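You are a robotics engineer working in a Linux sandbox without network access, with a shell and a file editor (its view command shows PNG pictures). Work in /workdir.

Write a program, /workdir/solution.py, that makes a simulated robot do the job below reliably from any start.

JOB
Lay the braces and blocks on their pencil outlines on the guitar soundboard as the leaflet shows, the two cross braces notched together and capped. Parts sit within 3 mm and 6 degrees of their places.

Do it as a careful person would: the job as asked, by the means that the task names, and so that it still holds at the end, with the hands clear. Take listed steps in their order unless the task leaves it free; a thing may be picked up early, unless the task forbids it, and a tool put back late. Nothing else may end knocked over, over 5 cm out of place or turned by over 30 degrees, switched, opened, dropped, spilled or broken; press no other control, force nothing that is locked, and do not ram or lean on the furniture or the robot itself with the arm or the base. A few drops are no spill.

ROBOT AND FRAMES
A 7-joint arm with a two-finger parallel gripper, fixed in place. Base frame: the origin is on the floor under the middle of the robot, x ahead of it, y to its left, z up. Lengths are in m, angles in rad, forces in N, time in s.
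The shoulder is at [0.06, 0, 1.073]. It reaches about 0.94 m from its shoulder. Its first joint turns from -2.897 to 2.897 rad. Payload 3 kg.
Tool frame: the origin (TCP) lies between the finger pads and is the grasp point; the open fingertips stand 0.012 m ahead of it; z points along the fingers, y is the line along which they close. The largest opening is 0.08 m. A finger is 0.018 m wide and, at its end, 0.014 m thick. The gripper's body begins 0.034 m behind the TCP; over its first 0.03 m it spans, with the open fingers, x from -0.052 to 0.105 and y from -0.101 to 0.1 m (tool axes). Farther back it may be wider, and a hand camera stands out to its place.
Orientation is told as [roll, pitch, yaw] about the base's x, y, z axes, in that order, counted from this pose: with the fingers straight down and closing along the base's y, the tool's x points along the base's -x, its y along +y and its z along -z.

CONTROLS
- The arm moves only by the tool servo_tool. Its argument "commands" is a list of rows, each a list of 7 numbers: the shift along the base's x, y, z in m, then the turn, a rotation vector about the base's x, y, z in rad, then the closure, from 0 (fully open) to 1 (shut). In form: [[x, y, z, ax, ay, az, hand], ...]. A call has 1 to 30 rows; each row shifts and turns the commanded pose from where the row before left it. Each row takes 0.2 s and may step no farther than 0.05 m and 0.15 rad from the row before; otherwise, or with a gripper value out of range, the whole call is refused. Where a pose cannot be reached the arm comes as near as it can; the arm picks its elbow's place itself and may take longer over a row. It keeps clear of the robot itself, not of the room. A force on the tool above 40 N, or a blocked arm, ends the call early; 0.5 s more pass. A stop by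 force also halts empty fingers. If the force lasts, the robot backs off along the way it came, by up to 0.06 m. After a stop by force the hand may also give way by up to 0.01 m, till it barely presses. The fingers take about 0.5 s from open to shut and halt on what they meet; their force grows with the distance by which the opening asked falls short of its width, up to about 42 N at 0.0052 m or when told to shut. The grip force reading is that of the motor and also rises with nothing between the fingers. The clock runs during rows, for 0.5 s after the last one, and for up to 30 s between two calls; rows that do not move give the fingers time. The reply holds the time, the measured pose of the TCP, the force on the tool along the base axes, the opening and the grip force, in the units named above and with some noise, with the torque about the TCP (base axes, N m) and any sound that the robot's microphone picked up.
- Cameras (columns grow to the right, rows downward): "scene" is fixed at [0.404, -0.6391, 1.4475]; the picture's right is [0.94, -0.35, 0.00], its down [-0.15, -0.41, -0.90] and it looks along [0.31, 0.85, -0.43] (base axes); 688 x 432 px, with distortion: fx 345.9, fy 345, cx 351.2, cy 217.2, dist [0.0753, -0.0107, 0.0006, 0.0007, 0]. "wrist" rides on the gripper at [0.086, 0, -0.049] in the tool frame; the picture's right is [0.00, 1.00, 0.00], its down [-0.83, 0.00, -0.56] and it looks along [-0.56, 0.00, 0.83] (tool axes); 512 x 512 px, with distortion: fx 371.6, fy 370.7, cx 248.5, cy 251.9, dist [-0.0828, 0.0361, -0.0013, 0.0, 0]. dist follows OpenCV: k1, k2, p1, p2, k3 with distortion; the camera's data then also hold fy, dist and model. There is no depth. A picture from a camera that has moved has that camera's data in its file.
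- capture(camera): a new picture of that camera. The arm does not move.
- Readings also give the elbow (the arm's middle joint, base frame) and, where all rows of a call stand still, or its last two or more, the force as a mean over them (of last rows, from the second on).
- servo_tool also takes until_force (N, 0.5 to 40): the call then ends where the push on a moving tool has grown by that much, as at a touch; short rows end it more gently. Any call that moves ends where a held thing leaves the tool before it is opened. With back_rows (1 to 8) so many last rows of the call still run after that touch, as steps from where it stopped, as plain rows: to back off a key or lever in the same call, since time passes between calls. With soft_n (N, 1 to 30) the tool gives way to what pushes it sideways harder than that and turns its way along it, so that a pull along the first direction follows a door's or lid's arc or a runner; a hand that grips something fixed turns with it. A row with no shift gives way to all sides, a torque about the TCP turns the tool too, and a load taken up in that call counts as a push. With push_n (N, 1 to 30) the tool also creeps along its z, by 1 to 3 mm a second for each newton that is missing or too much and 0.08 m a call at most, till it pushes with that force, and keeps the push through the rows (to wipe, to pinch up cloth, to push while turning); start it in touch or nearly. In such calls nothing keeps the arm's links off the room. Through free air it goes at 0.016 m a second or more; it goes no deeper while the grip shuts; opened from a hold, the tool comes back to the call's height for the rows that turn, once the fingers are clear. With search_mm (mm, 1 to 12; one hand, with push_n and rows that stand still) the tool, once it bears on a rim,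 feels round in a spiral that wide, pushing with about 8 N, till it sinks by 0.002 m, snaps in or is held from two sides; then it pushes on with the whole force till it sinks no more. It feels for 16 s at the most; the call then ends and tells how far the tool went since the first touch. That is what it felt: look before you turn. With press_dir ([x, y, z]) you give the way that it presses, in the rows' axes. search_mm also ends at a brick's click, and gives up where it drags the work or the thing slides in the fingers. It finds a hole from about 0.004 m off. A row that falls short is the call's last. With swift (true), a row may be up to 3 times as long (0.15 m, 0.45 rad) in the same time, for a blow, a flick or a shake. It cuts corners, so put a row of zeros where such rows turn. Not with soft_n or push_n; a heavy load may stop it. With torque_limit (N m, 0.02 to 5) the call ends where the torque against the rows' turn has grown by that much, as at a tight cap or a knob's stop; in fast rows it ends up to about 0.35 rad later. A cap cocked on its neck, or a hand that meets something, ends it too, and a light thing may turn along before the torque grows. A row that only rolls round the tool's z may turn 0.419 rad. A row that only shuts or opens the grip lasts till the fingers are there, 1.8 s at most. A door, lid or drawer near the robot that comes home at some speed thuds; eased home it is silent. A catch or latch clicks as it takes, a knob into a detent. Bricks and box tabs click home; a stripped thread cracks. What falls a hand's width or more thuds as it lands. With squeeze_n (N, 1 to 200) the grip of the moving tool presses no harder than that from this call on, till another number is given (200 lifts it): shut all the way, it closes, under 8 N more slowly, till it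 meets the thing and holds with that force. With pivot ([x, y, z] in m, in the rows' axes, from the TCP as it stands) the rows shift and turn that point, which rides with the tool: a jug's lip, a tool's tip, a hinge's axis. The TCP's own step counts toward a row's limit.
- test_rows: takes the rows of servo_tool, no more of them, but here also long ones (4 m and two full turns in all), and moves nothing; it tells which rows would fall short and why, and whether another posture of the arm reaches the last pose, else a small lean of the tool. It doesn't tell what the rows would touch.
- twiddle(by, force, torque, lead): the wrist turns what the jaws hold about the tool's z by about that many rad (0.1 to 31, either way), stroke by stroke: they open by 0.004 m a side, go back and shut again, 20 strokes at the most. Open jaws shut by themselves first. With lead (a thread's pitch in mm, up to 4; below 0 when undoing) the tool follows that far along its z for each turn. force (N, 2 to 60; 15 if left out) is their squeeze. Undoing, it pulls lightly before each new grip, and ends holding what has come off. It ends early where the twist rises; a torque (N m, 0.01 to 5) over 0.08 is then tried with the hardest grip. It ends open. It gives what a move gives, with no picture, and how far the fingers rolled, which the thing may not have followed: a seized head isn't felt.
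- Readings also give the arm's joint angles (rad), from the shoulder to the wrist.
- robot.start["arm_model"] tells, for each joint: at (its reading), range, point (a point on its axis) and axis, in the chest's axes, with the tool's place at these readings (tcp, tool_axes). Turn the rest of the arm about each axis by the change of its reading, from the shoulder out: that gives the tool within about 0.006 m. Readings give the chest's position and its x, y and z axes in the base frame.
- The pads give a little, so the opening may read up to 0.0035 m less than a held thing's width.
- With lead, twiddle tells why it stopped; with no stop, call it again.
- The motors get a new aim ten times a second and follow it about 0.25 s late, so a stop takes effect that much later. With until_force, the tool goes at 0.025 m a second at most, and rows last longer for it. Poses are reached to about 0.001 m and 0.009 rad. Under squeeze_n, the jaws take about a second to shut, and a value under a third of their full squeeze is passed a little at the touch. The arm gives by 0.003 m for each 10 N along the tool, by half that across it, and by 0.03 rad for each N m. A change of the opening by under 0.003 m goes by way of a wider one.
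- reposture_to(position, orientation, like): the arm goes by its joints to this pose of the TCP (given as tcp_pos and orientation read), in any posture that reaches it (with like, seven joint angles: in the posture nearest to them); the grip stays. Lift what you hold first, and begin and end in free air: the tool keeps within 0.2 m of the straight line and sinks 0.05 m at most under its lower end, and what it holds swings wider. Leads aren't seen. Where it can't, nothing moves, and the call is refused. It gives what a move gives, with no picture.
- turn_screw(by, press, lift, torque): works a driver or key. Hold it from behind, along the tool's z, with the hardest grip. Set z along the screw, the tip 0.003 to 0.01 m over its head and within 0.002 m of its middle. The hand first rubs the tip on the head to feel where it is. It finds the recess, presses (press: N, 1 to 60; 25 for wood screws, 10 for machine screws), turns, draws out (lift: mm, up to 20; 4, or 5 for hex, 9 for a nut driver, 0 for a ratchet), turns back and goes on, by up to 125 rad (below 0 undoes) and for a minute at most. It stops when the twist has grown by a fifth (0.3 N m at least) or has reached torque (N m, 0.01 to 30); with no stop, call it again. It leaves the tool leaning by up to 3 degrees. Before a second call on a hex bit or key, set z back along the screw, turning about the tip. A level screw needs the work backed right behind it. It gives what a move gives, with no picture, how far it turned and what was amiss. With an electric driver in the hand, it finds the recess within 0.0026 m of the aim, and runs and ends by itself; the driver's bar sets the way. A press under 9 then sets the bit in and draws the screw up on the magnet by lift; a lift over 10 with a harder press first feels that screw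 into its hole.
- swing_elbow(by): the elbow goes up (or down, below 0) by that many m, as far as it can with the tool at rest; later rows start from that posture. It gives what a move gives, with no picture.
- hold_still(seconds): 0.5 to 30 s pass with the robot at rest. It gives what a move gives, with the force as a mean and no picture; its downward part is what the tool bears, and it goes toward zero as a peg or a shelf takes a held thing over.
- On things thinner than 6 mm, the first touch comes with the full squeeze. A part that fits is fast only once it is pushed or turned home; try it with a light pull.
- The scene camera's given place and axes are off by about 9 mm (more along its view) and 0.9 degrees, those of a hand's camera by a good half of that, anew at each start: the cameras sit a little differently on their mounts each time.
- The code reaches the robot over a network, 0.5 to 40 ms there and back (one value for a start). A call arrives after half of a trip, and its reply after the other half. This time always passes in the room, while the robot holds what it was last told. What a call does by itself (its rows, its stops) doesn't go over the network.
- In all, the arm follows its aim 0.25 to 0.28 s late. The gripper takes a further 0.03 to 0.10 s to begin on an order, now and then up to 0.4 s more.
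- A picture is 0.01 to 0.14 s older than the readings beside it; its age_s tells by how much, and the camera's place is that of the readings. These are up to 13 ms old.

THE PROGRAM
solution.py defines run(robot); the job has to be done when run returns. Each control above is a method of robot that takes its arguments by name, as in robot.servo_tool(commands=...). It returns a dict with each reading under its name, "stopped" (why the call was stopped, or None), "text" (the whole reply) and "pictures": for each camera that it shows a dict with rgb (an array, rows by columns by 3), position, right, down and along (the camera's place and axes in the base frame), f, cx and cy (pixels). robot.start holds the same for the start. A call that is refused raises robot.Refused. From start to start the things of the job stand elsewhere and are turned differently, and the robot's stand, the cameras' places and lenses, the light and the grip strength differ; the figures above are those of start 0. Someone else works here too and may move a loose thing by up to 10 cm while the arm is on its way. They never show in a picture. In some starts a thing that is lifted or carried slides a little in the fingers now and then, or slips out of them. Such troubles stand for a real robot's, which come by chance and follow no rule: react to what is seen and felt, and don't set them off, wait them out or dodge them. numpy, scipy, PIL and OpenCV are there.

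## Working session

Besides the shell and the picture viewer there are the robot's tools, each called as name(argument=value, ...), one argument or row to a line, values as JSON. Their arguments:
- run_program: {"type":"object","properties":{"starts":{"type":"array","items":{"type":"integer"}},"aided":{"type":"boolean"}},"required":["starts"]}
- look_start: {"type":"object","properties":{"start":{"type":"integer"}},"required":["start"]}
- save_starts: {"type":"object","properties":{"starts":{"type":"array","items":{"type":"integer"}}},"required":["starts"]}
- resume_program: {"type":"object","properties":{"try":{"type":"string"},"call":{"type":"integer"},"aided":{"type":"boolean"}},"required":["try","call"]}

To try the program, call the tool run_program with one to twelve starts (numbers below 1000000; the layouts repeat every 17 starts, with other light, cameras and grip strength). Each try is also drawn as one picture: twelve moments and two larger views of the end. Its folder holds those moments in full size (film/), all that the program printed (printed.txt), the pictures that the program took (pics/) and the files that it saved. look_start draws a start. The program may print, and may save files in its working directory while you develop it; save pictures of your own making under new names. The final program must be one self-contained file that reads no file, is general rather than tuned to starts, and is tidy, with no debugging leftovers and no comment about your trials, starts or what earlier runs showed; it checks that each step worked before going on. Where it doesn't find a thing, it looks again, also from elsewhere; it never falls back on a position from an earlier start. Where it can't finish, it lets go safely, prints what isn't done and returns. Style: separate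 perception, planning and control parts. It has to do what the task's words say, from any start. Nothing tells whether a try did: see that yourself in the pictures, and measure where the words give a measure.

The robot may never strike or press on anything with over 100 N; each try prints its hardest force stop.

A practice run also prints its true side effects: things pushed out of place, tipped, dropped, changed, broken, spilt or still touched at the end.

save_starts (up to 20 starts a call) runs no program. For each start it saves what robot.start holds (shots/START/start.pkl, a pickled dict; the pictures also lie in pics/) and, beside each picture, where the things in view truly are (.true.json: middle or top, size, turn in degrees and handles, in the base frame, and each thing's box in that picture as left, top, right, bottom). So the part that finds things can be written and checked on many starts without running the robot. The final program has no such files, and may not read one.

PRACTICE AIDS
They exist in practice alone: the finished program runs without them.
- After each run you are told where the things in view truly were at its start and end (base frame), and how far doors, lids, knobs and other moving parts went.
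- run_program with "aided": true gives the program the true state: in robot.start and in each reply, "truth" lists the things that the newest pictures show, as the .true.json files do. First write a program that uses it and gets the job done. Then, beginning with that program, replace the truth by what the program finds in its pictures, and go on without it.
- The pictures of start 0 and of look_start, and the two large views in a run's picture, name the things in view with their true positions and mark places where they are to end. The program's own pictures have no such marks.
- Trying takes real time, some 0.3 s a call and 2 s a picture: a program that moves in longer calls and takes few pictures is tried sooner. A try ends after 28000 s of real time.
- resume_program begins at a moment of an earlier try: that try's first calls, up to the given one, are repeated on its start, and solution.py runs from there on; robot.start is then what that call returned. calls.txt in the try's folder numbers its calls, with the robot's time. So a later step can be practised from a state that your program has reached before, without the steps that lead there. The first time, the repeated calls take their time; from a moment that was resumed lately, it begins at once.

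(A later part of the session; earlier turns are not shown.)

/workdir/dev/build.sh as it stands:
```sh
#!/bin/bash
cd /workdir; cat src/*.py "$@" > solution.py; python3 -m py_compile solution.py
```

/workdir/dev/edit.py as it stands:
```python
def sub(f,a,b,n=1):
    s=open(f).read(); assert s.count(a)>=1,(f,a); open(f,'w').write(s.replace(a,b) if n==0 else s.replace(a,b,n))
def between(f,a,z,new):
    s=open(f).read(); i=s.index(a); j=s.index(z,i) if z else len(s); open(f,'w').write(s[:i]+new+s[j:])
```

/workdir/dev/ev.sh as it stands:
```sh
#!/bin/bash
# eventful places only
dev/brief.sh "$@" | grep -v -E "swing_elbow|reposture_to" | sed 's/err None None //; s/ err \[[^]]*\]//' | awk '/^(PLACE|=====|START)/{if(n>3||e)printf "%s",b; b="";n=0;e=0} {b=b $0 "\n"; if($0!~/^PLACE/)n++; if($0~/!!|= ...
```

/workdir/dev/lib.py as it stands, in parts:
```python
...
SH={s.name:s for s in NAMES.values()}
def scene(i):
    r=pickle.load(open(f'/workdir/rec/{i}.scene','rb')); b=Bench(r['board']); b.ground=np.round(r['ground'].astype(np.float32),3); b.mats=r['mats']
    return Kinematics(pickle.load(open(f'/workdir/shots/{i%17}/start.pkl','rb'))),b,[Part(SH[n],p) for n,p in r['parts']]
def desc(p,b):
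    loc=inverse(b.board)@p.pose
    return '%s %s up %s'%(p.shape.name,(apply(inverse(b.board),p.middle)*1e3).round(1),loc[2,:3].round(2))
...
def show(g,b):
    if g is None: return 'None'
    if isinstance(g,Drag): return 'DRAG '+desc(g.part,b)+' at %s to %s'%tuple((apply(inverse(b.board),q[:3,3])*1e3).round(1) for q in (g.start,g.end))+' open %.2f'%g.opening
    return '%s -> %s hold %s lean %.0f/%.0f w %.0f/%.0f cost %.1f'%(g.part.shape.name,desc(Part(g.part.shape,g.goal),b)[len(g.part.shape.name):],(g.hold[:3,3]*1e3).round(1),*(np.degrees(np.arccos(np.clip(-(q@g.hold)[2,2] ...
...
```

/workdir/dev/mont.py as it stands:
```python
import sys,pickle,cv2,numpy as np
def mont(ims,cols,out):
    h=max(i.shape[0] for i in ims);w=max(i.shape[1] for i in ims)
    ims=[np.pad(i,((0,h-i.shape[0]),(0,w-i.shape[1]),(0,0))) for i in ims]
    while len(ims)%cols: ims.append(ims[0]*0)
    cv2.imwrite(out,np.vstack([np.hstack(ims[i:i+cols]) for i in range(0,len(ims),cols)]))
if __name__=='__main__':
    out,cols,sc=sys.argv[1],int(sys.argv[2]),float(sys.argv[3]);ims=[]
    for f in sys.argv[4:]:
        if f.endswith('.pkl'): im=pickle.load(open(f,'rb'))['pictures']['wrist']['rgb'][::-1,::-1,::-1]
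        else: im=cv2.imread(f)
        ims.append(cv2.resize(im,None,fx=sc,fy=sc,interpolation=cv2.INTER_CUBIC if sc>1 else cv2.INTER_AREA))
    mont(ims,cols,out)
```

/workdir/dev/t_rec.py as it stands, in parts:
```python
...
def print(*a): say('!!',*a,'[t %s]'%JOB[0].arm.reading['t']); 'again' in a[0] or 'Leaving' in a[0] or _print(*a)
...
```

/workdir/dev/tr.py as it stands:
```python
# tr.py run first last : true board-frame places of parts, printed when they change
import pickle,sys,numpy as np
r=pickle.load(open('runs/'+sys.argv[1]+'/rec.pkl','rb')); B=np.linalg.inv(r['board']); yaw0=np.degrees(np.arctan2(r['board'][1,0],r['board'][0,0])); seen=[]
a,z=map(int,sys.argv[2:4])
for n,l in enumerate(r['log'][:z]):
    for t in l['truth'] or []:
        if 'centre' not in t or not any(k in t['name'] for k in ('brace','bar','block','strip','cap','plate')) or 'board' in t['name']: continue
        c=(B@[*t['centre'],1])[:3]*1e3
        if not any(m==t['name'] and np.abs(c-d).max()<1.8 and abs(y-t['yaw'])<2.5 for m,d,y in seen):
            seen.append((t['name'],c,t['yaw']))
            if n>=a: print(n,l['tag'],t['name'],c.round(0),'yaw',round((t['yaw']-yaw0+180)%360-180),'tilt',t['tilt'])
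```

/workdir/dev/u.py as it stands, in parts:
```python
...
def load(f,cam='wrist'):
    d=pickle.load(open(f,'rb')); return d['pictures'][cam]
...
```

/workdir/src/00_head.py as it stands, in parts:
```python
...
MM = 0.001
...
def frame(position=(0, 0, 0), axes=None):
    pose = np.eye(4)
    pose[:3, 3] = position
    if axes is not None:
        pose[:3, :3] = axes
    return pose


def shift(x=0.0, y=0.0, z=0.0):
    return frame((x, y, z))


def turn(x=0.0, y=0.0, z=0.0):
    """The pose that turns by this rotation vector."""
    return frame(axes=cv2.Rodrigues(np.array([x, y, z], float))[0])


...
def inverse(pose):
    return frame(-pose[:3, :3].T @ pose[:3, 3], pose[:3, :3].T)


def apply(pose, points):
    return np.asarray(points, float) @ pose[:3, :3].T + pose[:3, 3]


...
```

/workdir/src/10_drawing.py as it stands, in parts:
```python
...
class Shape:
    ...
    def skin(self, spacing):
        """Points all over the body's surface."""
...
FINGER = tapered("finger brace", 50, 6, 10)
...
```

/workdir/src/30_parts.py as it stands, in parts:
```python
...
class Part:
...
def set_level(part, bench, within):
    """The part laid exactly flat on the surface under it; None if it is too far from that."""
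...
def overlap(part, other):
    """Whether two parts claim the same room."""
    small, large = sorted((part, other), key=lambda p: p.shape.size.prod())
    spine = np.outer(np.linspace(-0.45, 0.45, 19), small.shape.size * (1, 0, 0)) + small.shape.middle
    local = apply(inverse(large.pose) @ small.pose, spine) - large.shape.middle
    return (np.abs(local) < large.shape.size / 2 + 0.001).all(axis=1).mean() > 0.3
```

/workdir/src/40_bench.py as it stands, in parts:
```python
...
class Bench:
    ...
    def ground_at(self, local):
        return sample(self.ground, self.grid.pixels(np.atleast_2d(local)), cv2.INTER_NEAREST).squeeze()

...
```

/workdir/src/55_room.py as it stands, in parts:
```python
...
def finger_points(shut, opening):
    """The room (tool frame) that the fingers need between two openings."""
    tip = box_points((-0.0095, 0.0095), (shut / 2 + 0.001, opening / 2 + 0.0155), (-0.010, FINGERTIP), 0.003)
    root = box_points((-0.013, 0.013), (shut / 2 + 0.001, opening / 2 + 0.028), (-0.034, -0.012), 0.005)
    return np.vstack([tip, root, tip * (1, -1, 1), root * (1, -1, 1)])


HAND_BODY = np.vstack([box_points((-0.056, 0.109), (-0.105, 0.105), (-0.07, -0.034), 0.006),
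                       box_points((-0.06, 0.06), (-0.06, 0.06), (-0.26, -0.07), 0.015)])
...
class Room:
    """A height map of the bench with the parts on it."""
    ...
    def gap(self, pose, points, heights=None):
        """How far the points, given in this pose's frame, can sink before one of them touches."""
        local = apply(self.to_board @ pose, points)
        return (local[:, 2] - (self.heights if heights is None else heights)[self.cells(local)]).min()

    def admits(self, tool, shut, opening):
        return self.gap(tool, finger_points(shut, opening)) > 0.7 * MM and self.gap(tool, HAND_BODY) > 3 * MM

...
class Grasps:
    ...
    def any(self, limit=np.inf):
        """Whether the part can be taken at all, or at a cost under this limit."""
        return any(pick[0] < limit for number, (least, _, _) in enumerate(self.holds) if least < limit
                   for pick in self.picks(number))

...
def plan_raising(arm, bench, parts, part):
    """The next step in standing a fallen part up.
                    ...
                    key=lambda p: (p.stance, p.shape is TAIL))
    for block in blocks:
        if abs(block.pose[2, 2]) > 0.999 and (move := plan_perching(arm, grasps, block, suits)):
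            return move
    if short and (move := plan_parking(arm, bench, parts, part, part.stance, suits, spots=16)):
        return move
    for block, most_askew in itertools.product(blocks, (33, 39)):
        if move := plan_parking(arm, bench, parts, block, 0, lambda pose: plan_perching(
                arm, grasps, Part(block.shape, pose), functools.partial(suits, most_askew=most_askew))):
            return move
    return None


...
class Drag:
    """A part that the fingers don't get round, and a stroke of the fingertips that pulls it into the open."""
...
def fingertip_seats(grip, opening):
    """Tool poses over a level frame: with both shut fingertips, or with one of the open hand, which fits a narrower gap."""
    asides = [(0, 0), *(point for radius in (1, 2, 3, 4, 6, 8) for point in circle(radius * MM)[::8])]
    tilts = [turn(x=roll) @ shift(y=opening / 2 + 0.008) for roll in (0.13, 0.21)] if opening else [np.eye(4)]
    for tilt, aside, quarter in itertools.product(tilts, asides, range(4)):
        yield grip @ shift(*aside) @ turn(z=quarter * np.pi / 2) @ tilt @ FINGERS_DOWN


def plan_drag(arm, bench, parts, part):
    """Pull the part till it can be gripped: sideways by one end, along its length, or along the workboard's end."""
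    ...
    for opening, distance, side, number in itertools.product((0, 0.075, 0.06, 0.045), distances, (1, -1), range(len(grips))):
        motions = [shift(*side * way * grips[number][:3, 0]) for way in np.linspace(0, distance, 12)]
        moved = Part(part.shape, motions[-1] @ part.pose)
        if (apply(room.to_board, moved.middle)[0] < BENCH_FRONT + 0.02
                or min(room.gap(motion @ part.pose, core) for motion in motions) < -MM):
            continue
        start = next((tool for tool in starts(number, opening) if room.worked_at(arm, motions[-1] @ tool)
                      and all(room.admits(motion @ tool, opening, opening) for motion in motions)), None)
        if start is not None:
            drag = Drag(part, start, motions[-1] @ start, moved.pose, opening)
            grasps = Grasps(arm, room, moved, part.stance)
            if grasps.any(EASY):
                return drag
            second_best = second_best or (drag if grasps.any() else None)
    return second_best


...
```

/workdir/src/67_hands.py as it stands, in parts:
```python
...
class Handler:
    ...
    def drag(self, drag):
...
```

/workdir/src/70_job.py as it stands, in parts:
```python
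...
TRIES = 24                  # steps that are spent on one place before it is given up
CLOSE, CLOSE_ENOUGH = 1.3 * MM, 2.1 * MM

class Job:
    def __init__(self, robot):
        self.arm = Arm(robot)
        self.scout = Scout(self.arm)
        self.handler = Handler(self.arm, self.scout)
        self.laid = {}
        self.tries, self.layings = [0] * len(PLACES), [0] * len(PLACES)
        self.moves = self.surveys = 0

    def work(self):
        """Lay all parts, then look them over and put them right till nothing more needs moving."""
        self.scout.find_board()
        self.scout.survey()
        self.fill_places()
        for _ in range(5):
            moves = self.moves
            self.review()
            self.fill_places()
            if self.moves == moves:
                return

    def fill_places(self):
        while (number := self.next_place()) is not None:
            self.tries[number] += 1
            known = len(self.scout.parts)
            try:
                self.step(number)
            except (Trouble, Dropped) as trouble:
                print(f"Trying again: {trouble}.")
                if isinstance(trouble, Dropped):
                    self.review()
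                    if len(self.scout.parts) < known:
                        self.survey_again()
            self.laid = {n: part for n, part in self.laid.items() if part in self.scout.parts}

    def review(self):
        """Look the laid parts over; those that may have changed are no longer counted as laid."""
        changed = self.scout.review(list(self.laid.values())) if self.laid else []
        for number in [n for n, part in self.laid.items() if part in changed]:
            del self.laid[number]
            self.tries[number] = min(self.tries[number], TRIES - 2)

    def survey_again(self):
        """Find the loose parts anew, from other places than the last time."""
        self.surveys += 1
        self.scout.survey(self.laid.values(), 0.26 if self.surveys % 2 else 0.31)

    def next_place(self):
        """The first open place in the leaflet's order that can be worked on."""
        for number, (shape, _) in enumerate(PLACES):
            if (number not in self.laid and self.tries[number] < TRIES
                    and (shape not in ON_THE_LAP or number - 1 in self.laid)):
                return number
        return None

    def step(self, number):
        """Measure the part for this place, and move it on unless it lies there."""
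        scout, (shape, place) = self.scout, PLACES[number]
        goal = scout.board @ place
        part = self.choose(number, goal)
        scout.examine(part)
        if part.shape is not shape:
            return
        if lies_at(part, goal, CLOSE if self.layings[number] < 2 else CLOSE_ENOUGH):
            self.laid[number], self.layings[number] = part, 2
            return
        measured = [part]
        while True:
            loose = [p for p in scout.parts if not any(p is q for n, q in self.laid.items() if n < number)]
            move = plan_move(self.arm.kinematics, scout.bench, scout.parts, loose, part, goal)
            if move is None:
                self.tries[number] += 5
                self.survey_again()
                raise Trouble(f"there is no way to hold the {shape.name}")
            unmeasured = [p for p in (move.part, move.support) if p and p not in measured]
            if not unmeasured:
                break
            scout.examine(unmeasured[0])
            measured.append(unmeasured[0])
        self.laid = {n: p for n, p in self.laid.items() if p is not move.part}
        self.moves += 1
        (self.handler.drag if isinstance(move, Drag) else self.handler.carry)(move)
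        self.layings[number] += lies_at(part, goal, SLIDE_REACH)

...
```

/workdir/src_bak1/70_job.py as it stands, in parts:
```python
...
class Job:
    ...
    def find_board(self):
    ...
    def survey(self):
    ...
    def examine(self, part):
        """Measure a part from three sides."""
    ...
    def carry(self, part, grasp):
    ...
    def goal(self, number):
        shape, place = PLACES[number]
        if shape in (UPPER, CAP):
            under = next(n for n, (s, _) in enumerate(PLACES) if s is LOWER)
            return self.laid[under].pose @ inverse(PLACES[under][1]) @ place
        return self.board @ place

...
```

```bash
cd /workdir; cat dev/lib.py; python3 dev/tr.py 023_start67 200 2000 | tail -25; echo; python3 dev/tr.py 023_start74 0 2000 | grep -E "cap|cross" | tail -20; tail -22 runs/023_start67/log.txt | cut -c1-170
```

```text
import sys,pickle,glob,time,os,json
sys.path.insert(0,'/workdir/dev')
from mont import mont
for _f in sorted(glob.glob('/workdir/'+os.environ.get('SRC','src')+'/*.py')): exec(compile(open(_f).read(),_f,'exec'))
np.set_printoptions(suppress=True,linewidth=170,precision=3)
NAMES={'rosewood bridge plate':PLATE,'wide flat brace':FLAT,'soundhole strip':STRIP,'short soundhole block':SHORT,'lower cross brace':LOWER,'upper cross brace':UPPER,'rosewood lap cap':CAP,'thick upper bar':THICK,'long tone bar':TONE,'neck block':NECK,'tail block':TAIL,'finger brace':FINGER}
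class Rec:
    def __init__(self,i):
        f=i if isinstance(i,str) and not i.isdigit() else f'/workdir/rec/{i}.pkl'
        if os.path.isdir(f): f+='/rec.pkl'
        self.r=r=pickle.load(open(f,'rb')); self.log=r['log']; self.tags=[l['tag'] for l in self.log]
        if self.log[0]['pic'] is None:
            with open(os.path.dirname(f)+'/pics.pkl','rb') as g:
                for l in self.log: l['pic']=pickle.load(g)
        self.calviews=[self.raw(n) for n,t in enumerate(self.tags) if t=='cal']
        self.cal=Calibration(self.calviews,r['board']); self.board=self.cal.board
        self.truth=[]
        for l in [r]+[l for l in self.log if l['tag'] in('cal','survey')][:25]:
            for t in l['truth'] or []:
                if t['name'] in NAMES and not any(t['name']==u['name'] and np.allclose(t['centre'],u['centre'],atol=0.003) for u in self.truth): self.truth.append(t)
    def raw(self,n): l=self.log[n]; return View(l['pic'],l['tool'],l['opening'])
    bench=None
    def view(self,n):
        v=self.cal.correct(self.raw(n))
        if self.bench: self.bench.mark_relief(v)
        return v
    def views(self,tag,most=30): return [self.view(n) for n in [n for n,t in enumerate(self.tags) if t==tag][:most]]
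def tpose(t):
    s=NAMES[t['name']]; yaw=t['yaw']+(90 if s in(PLATE,NECK,TAIL) else 0)
    return shift(*t['centre'])@turn(z=np.radians(yaw))@shift(*-s.middle)
def u8(a): return np.clip(a,0,255).astype(np.uint8)[...,::-1].copy()
def draw(part,view,size=330,others=(),marks=None,gain=1.3):
    px=view.project(part.corners); c=(px.max(0)+px.min(0))/2; h=min(np.ptp(px,axis=0).max()/2+14,256); c=np.clip(c,h,512-h); k=size/(2*h)
    M=np.array([[k,0,(h-c[0])*k],[0,k,(h-c[1])*k]])
    im=cv2.warpAffine(u8(view.smooth*gain),M,(size,size),flags=cv2.INTER_CUBIC)
    pts,pix,out,ol,room=visible_edges(part,view,others,0.002)
    for p,o in zip(pix,ol): cv2.circle(im,tuple(np.round((M@[*p,1])*16).astype(int)),10,(255,255,0) if o else (255,0,255),-1,cv2.LINE_AA,4)
    return im
SH={s.name:s for s in NAMES.values()}
def scene(i):
    r=pickle.load(open(f'/workdir/rec/{i}.scene','rb')); b=Bench(r['board']); b.ground=np.round(r['ground'].astype(np.float32),3); b.mats=r['mats']
    return Kinematics(pickle.load(open(f'/workdir/shots/{i%17}/start.pkl','rb'))),b,[Part(SH[n],p) for n,p in r['parts']]
def desc(p,b):
    loc=inverse(b.board)@p.pose
    return '%s %s up %s'%(p.shape.name,(apply(inverse(b.board),p.middle)*1e3).round(1),loc[2,:3].round(2))
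def state(run,n,kin=None):
    """kinematics, bench, parts of a logged run at the last snapshot with at most n pictures"""
    R=Rec(run); R.bench=b=Bench(R.board,R.views('survey')); st=[s for s in R.r['states'] if s[0]<=n][-1]
    for size,pose in st[2]: b.add_riser(Part(min(RISERS.values(),key=lambda s:np.abs(s.size-size).sum()),pose))
    i=int(run.split('start')[-1])%17
    return R,Kinematics(pickle.load(open(f'/workdir/shots/{i}/start.pkl','rb'))),b,[Part(SH[m],p,sure=s) for m,p,s in st[1]]
def show(g,b):
    if g is None: return 'None'
    if isinstance(g,Drag): return 'DRAG '+desc(g.part,b)+' at %s to %s'%tuple((apply(inverse(b.board),q[:3,3])*1e3).round(1) for q in (g.start,g.end))+' open %.2f'%g.opening
    return '%s -> %s hold %s lean %.0f/%.0f w %.0f/%.0f cost %.1f'%(g.part.shape.name,desc(Part(g.part.shape,g.goal),b)[len(g.part.shape.name):],(g.hold[:3,3]*1e3).round(1),*(np.degrees(np.arccos(np.clip(-(q@g.hold)[2,2],-1,1))) for q in (g.part.pose,g.goal)),g.width*1e3,g.opening*1e3,g.cost)+(' askew %.0f'%np.degrees(g.askew) if g.askew else '')
def settle(p,b):
    q=set_level(p,b,0.012)
    if q: p.pose=q.pose
def chain(kin,b,parts,p,goal,loose=None):
    for k in range(6):
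        t=time.time(); g=plan_move(kin,b,parts,loose or parts,p,goal); print('   ',show(g,b),'%.1fs'%(time.time()-t),flush=True)
        if g is None: return False
        g.part.pose=g.goal; settle(g.part,b)
        if lies_at(p,goal,0.001): return True
206 close206 finger brace [ 67. -18.   5.] yaw 48 tilt 0
213 close213 finger brace [-67. -19.   5.] yaw 132 tilt 0
227 close227 neck block [ -0. 174.  28.] yaw -90 tilt 0
234 near234 tail block [-117. -446.   16.] yaw -1 tilt 0
249 close249 tail block [  -1. -195.   28.] yaw 90 tilt 0

0 cal lower cross brace [ 85. 466. -16.] yaw 162 tilt 0
0 cal upper cross brace [ 20. 403.  -5.] yaw -180 tilt 0
0 cal rosewood lap cap [-57. 291.  -2.] yaw -7 tilt 0
108 close108 lower cross brace [ 21. -19.   7.] yaw -42 tilt 0
115 close115 upper cross brace [-20. -19.   7.] yaw -138 tilt 0
122 close122 rosewood lap cap [-0. -0. 17.] yaw -42 tilt 0
172 close172 rosewood lap cap [ 1. -2. 17.] yaw -42 tilt 0
193 near193 upper cross brace [-22. -19.   7.] yaw -139 tilt 0
  take tail block [ 0.  0. 45.] lean 0/0 open 0.028 cost 0.2 to [   0. -195.    0.]
   feel False [ 0.03 -0.13 -0.66] [-0.37 -0.09  0.16] [-0.2, -0.5, -0.5]
   feel False [0.63 0.67 1.34] [ 0.11 -0.26  0.11] [0.3, -1.4, -1.1]
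   feel False [1.33 0.77 0.24] [0.29 0.22 0.22] [1.0, -1.2, 0.1]
  held w 16.0 f 16.6 [-1.   0.  45.4]
   TESTDROP at [-119. -448.   62.]
search_near ['tail block [-117.4 -445.7   16.1] yaw 89.5 tilt 0.1']
!! Trying again: test drop. [t 1996.3]
review changed []
PLACE 16 tail block
  examined tail block [-117.5 -446.1   16. ] yaw 89.7 tilt 0.0 fit 0.56 err [-0.5  0.1  0.2] 0 t 2039.5 pic 248
  take tail block [ 0.  0. 45.] lean 0/0 open 0.028 cost 0.2 to [   0. -195.    0.]
   feel False [ 0.2  -0.47 -0.56] [-0.  -0.   0.2] [0.5, 0.4, 0.8]
   feel False [ 0.1  -0.57 -0.46] [-0.   -0.   -0.26] [0.1, 0.1, -0.2]
  held w 15.7 f 20.4 [ 0.6 -0.  44.6]
   feel False [ 0.57 -0.54  0.  ] [0.11 0.17 0.13] [0.2, 0.8, -0.8]
   feel True [ 0.97 -0.44  6.  ] [-0.   -0.17  0.13] [0.1, 0.9, 0.4]
   feel True [-0.53 -0.04  5.7 ] [ 0.11 -0.   -0.15] [-0.4, -0.9, 0.3]
PLACE 16 tail block
  examined tail block [  -0.2 -195.3   28. ] yaw 179.4 tilt 0.0 fit 0.44 err [ 0.4 -0.4  0.2] 0 t 2088.3 pic 252
review changed []
!! All parts lie on their outlines. [t 2109.9]
```

```bash
cd /workdir; grep -n -E "review|examined (lap cap|upper|lower)" runs/023_start74/log.txt | cut -c1-170; echo; grep -n -E "review|examined (wide)" runs/023_start67/log.txt | cut -c1-170; python3 dev/tr.py 023_start67 0 2000 | grep flat; ls rec
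```

```text
54:review changed []
107:  examined lower cross brace [ 84.6 466.3 -16.5] yaw 162.4 tilt 0.0 fit 0.68 err [-0.6  0.2 -0.4] 0 t 788.2 pic 107
115:  examined lower cross brace [ 20.7 -18.6   7.5] yaw -42.1 tilt 0.0 fit 0.67 err [-0.2  0.5  0.6] 0 t 845.1 pic 111
117:  examined upper cross brace [ 20.1 403.2  -4.5] yaw 179.6 tilt 0.0 fit 0.68 err [-0.2  0.2  0.6] 0 t 859.3 pic 114
130:  examined upper cross brace [-20.6 -18.9   7.5] yaw -137.8 tilt 0.0 fit 0.76 err [-0.4  0.2  0.6] 0 t 930.1 pic 118
132:  examined lap cap [-56.5 290.8  -1.5] yaw 173.4 tilt 0.0 fit 0.65 err [ 0.1 -0.1  0.6] 0 t 945.9 pic 121
140:  examined lap cap [-0.3 -0.  17.5] yaw 138.3 tilt 0.0 fit 0.74 err [-0.2  0.   0.6] 0 t 987.6 pic 125
192:review changed []
241:review changed ['lower cross brace', 'upper cross brace', 'lap cap']
243:  examined lower cross brace [ 20.  -19.    7.5] yaw -42.3 tilt 0.0 fit 0.65 err [0.2 0.  0.6] 0 t 1678.0 pic 207
245:  examined upper cross brace [-22.5 -19.3   7.5] yaw -138.8 tilt 0.0 fit 0.77 err [-0.4 -0.2  0.6] 0 t 1694.6 pic 210
247:  examined lap cap [-0.1 -1.9 17.5] yaw 137.5 tilt 0.0 fit 0.75 err [0.  0.1 0.6] 0 t 1711.1 pic 213
272:review changed []
295:review changed []

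8:  examined wide flat brace [ 71.3 315.3  -1.5] yaw -180.0 tilt 0.0 fit 0.90 err [0.1 0.  0.7] 0 t 139.0 pic 28
17:  examined wide flat brace [  0.4 145.2   2.5] yaw 179.9 tilt 0.0 fit 0.85 err [-0.3  0.1  0.7] 0 t 189.2 pic 32
60:review changed []
82:review changed []
122:review changed ['wide flat brace']
124:  examined wide flat brace [  0.2 147.7   2.5] yaw -178.1 tilt 0.0 fit 0.79 err [ 0.5 -0.4  0.7] 0 t 945.2 pic 129
292:review changed []
304:review changed []
0 cal wide flat brace [ 71. 315.  -2.] yaw 0 tilt 0
29 close29 wide flat brace [  1. 145.   2.] yaw 0 tilt 0
115 near115 wide flat brace [ -0. 148.   2.] yaw 2 tilt 0
0.parts
0.pkl
1.parts
1.pkl
1.png
1.scene
10.pkl
10.png
10.scene
102.png
102.scene
103.png
103.scene
109.png
109.scene
11.pkl
12.pkl
12.png
12.scene
13.pkl
13.png
13.scene
14.pkl
14.png
14.scene
15.pkl
16.pkl
16.png
16.scene
17.png
17.scene
2.pkl
21.png
21.scene
23.png
23.scene
24.png
24.scene
28.png
28.scene
3.pkl
32.png
32.scene
4.pkl
5.parts
5.pkl
5.png
5.scene
6.parts
6.pkl
7.parts
7.pkl
8.pkl
8.png
8.scene
9.parts
9.pkl
```

```bash
cd /workdir; rm -rf src_bak6; cp -r src src_bak6; cat > /tmp/e1.py <<'EOF'
exec(open('/workdir/dev/edit.py').read())
J='/workdir/src/70_job.py'; R='/workdir/src/55_room.py'; P='/workdir/src/30_parts.py'
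sub(R,'''                arm, grasps, Part(block.shape, pose), functools.partial(suits, most_askew=most_askew))):
            return move
    return None
''','''                arm, grasps, Part(block.shape, pose), functools.partial(suits, most_askew=most_askew))):
            return move
    return next(filter(None, (plan_raising(arm, bench, parts, block) for block in blocks if block.stance)), None)
''')
sub(J,'CLOSE, CLOSE_ENOUGH = 1.3 * MM, 2.1 * MM','CLOSE, CLOSE_ENOUGH = 1.3 * MM, 2.0 * MM')
between(J,'    def work(self):','    def survey_again(self):','''    def work(self):
        """Lay all parts, then look them over and put them right till nothing more needs moving."""
        self.scout.find_board()
        self.scout.survey()
        self.fill_places()
        self.tries = [min(tries, TRIES // 2) for tries in self.tries]
        for _ in range(5):
            moves = self.moves
            self.review()
            self.fill_places()
            if self.moves == moves:
                return

    def fill_places(self):
        while (number := self.next_place()) is not None:
            self.tries[number] += 1
            known, dropped = len(self.scout.parts), False
            try:
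                self.step(number)
            except (Trouble, Dropped) as trouble:
                print(f"Trying again: {trouble}.")
                dropped = isinstance(trouble, Dropped)
            self.laid = {n: part for n, part in self.laid.items() if part in self.scout.parts}
            if dropped or self.tries[number] % 5 == 0 and number not in self.laid:
                self.review()
            if dropped and len(self.scout.parts) < known:
                self.survey_again()

    def review(self):
        """Look the laid parts over; those that may have changed are measured anew and no longer count as laid."""
        changed = self.scout.review(list(self.laid.values())) if self.laid else []
        for number in sorted(n for n, part in self.laid.items() if part in changed):
            self.tries[number] = min(self.tries[number], TRIES - 2)
            try:
                self.scout.examine(self.laid.pop(number))
            except Trouble as trouble:
                print(f"Looking again: {trouble}.")

''')
sub(J,'''        (self.handler.drag if isinstance(move, Drag) else self.handler.carry)(move)
''','''        if isinstance(move, Drag):
            self.handler.drag(move)
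            self.review()
        else:
            self.handler.carry(move)
''')
EOF
python3 /tmp/e1.py; sed -n 60,130p src/70_job.py; dev/ev.sh runs/023_start64 | tail -40 | cut -c1-170
```

```text
    def next_place(self):
        """The first open place in the leaflet's order that can be worked on."""
        for number, (shape, _) in enumerate(PLACES):
            if (number not in self.laid and self.tries[number] < TRIES
                    and (shape not in ON_THE_LAP or number - 1 in self.laid)):
                return number
        return None

    def step(self, number):
        """Measure the part for this place, and move it on unless it lies there."""
        scout, (shape, place) = self.scout, PLACES[number]
        goal = scout.board @ place
        part = self.choose(number, goal)
        scout.examine(part)
        if part.shape is not shape:
            return
        if lies_at(part, goal, CLOSE if self.layings[number] < 2 else CLOSE_ENOUGH):
            self.laid[number], self.layings[number] = part, 2
            return
        measured = [part]
        while True:
            loose = [p for p in scout.parts if not any(p is q for n, q in self.laid.items() if n < number)]
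            move = plan_move(self.arm.kinematics, scout.bench, scout.parts, loose, part, goal)
            if move is None:
                self.tries[number] += 5
                self.survey_again()
                raise Trouble(f"there is no way to hold the {shape.name}")
            unmeasured = [p for p in (move.part, move.support) if p and p not in measured]
            if not unmeasured:
                break
            scout.examine(unmeasured[0])
            measured.append(unmeasured[0])
        self.laid = {n: p for n, p in self.laid.items() if p is not move.part}
        self.moves += 1
        if isinstance(move, Drag):
            self.handler.drag(move)
            self.review()
        else:
            self.handler.carry(move)
        self.layings[number] += lies_at(part, goal, SLIDE_REACH)

    def choose(self, number, goal):
        """The nearest loose part that is, or may be, of the place's shape; the bench is searched if none is known."""
        shape = PLACES[number][0]
        kin = next((group for group in (*LOOKALIKES, NOTCHES) if shape in group), ())
        for searched in (False, True):
            parts = [p for p in self.scout.parts if p not in self.laid.values()
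                     and (p.shape is shape or p.shape in kin and not p.sure)
                     and not any(lies_at(p, self.scout.board @ place, SLIDE_REACH)
                                 for n, (other, place) in enumerate(PLACES) if n != number and other is p.shape)]
            if parts:
                return min(parts, key=lambda p: (p.shape is not shape, np.linalg.norm(p.middle - goal[:3, 3])))
            if not searched:
                self.survey_again()
        self.tries[number] += 5
        raise Trouble(f"no {shape.name} is in sight")


def run(robot):
    job = Job(robot)
    try:
        job.work()
    except Trouble as trouble:
        print(f"Stopped: {trouble}.")
    undone = [shape.name for number, (shape, _) in enumerate(PLACES) if number not in job.laid]
    print("Not laid: " + ", ".join(undone) if undone else "All parts lie on their outlines.")
 ex finger brace [42.4 -286.5 -7. ] yaw 179.7 tilt 0.0 fit 0.63 0 pic 112
 take finger brace [-0. 0. 14.5] lean 0/0 open 0.018 cost 0.0 to [67. -18. 0.]
 TESTDROP at [50. -208. 52.]
search_near ['finger brace [58.2 -246.8 -21.8] yaw -180.0 tilt 90.0']
!! test drop.
review changed ['bridge plate', 'lower brace']
PLACE 12 finger brace
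 ex finger brace [58.7 -247.6 -19.3] yaw 179.8 tilt 64.6 fit 0.70 59 pic 137
survey 17 parts
!! there is no way to hold the finger brace.
 ex finger brace [58.6 -247.6 -19.2] yaw 179.8 tilt 63.7 fit 0.60 59 pic 164
survey 17 parts
!! there is no way to hold the finger brace.
 ex finger brace [58.5 -247.5 -19.2] yaw 179.9 tilt 64.4 fit 0.67 59 pic 188
survey 17 parts
!! there is no way to hold the finger brace.
 ex finger brace [58.3 -247.5 -19.1] yaw 179.8 tilt 64.1 fit 0.66 59 pic 215
survey 17 parts
!! there is no way to hold the finger brace.
PLACE 13 finger brace
 ex finger brace [58.4 -247.6 -19.1] yaw 179.7 tilt 63.9 fit 0.65 59 pic 239
survey 17 parts
!! there is no way to hold the finger brace.
 ex finger brace [58.5 -247.5 -19.2] yaw 179.9 tilt 63.9 fit 0.66 59 pic 266
survey 17 parts
!! there is no way to hold the finger brace.
 ex finger brace [58.5 -247.5 -19.1] yaw 179.7 tilt 64.3 fit 0.70 59 pic 290
survey 17 parts
!! there is no way to hold the finger brace.
 ex finger brace [58.5 -247.5 -19.2] yaw 179.7 tilt 63.8 fit 0.63 59 pic 317
survey 17 parts
!! there is no way to hold the finger brace.
PLACE 16 tail block
 ex tail block [-86. -501.8 -16. ] yaw 67.5 tilt 90.0 fit 0.70 90 pic 355
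 take tail block [-17. 11. 28.] lean 44/39 open 0.068 cost 7.6 to [67. 486. 17.]
 ex tail block [40.7 478.8 16. ] yaw -171.2 tilt 0.0 fit 0.50 0 pic 359
 take tail block [0. 0. 45.] lean 0/0 open 0.028 cost 0.1 to [0. -195. 0.]
 ex tail block [-0.4 -195.4 28. ] yaw -179.3 tilt 0.0 fit 0.38 0 pic 363
review changed []
!! Not laid: finger brace, finger brace
```

```bash
cd /workdir; cat > /tmp/e2.py <<'EOF'
exec(open('/workdir/dev/edit.py').read())
J='/workdir/src/70_job.py'
sub(J,"        self.laid = {}\n","        self.laid, self.stuck = {}, []\n")
sub(J,'''                self.tries[number] += 5
                self.survey_again()
''','''                self.tries[number] += 5
                self.stuck.append(replace(part))
                self.survey_again()
''')
sub(J,'''                return min(parts, key=lambda p: (p.shape is not shape, np.linalg.norm(p.middle - goal[:3, 3])))
''','''                return min(parts, key=lambda p: (p.shape is not shape, any(overlap(p, other) for other in self.stuck),
                                                 np.linalg.norm(p.middle - goal[:3, 3])))
''')
EOF
python3 /tmp/e2.py
cat > /tmp/g.py <<'EOF'
exec(open('/workdir/dev/lib.py').read())
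kin,b,parts=scene(13)
r=pickle.load(open('/workdir/runs/023_start64/rec.pkl','rb'))
st=[s for s in r['states'] if s[0]<=200][-1]
T=b.board@inverse(r['board'])
parts=[Part(SH[m],T@p,sure=s) for m,p,s in st[1]]
p=min(parts,key=lambda p:np.linalg.norm(apply(inverse(b.board),p.middle)-(0.058,-0.247,-0.019)))
print(desc(p,b),p.stance)
for x in (-0.15,-0.05,0.058,0.12): print(x,[(int(y*1e3)) for y in np.arange(-0.27,-0.22,0.001) if b.ground_at(np.array([x,y]))<-0.02][::22])
for s in r['states']:
    for m,q,su in s[1]:
        P=Part(SH[m],T@q)
        if su and np.linalg.norm(P.middle-p.middle)<0.01: last=P
print(desc(last,b)); p.pose=last.pose
t=time.time(); print(show(plan_drag(kin,b,parts,p),b),time.time()-t)
room, alone = Room(b, [o for o in parts if o is not p]), Room(b, [p])
size=p.shape.size
core = (p.shape.skin(0.003) - p.shape.middle) * (1 - 3 * MM / size) + p.shape.middle
for d in (0,0.02,0.06,0.1,0.14,-0.1,-0.2): print(d,room.gap(shift(*d*b.board[:3,0])@p.pose,core))
for opening in (0.075,0.06,0.045):
    f=finger_points(opening,opening)
    tools=[shift(z=-alone.gap(t,f))@t for t in fingertip_seats(frame(p.middle,b.board[:3,:3]),opening)]
    print(opening,max(room.gap(t,f) for t in tools),sum(room.admits(t,opening,opening) for t in tools),max(room.gap(t,HAND_BODY) for t in tools if room.gap(t,f)>-0.001) if any(room.gap(t,f)>-0.001 for t in tools) else None)
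EOF
timeout 300 python3 /tmp/g.py
```

```text
finger brace [  59.2 -248.   -16.8] up [-0.03 -1.   -0.  ] 1
-0.15 [-252]
-0.05 [-252]
0.058 [-252]
0.12 [-252]Traceback (most recent call last):
  File "/tmp/g.py", line 14, in <module>
    print(desc(last,b)); p.pose=last.pose
               ^^^^
NameError: name 'last' is not defined. Did you mean: 'list'?
```

```bash
cd /workdir; python3 - <<'EOF'
s=open('/tmp/g.py').read()
s=s.replace("print(desc(last,b)); p.pose=last.pose","p.pose=b.board@shift(0.0585,-0.2475,-0.0192)@turn(z=np.pi)@turn(x=np.radians(-64))@shift(*-FINGER.middle); print(desc(p,b), (apply(inverse(b.board),p.corners)*1e3).round(1)[:,1:])")
open('/tmp/g.py','w').write(s)
EOF
timeout 300 python3 /tmp/g.py
```

```text
finger brace [  59.2 -248.   -16.8] up [-0.03 -1.   -0.  ] 1
-0.15 [-252]
-0.05 [-252]
0.058 [-252]
0.12 [-252]
finger brace [  58.5 -247.5  -19.2] up [ 0.   -0.9   0.44] [[-244.3  -24.1]
 [-244.3  -24.1]
 [-246.6  -23. ]
 [-253.3  -19.7]
 [-253.3  -19.7]
 [-246.6  -23. ]
 [-241.7  -18.7]
 [-241.7  -18.7]
 [-243.9  -17.6]
 [-250.7  -14.3]
 [-250.7  -14.3]
 [-243.9  -17.6]]
None 8.132642030715942
0 0.001917510125405704
0.02 0.001917510125405704
0.06 0.001917510125405704
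0.1 0.001917510125405704
0.14 0.001917510125405704
-0.1 0.001917510125405704
-0.2 0.001917510125405704
0.075 0.009688237681984863 13 0.03377488705376981
0.06 0.009688237681984894 9 0.033427453887359626
0.045 0.009688237681984926 7 0.0370034532014968
```

```bash
cd /workdir; cat > /tmp/e3.py <<'EOF'
exec(open('/workdir/dev/edit.py').read())
R='/workdir/src/55_room.py'
sub(R,'''        if start is not None:
            drag = Drag(''','''        if start is not None:
            moved = set_level(moved, bench, 0.02) or moved
            drag = Drag(''')
EOF
python3 /tmp/e3.py; timeout 300 python3 /tmp/g.py | grep -E "DRAG|None"
```

```text
DRAG finger brace [  58.5 -247.5  -19.2] up [ 0.   -0.9   0.44] at [  58.5 -241.5   -2.3] to [-176.5 -241.5   -2.3] open 0.00 0.946091890335083
```

```bash
cd /workdir; sed -i 's/set_level(moved, bench, 0.02)/set_level(moved, bench, 0.006)/' src/55_room.py; timeout 300 python3 /tmp/g.py | grep -E "DRAG|None"; dev/build.sh dev/t_rec.py; python3 -m pyflakes solution.py 2>&1 | head; df -h /workdir | tail -1; nproc
```

```text
DRAG finger brace [  58.5 -247.5  -19.2] up [ 0.   -0.9   0.44] at [  58.5 -241.5   -2.3] to [-176.5 -241.5   -2.3] open 0.00 0.8701364994049072
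python3.13: No module named pyflakes
/dev/vda        252G  2.3G   79G   3% /
2
```

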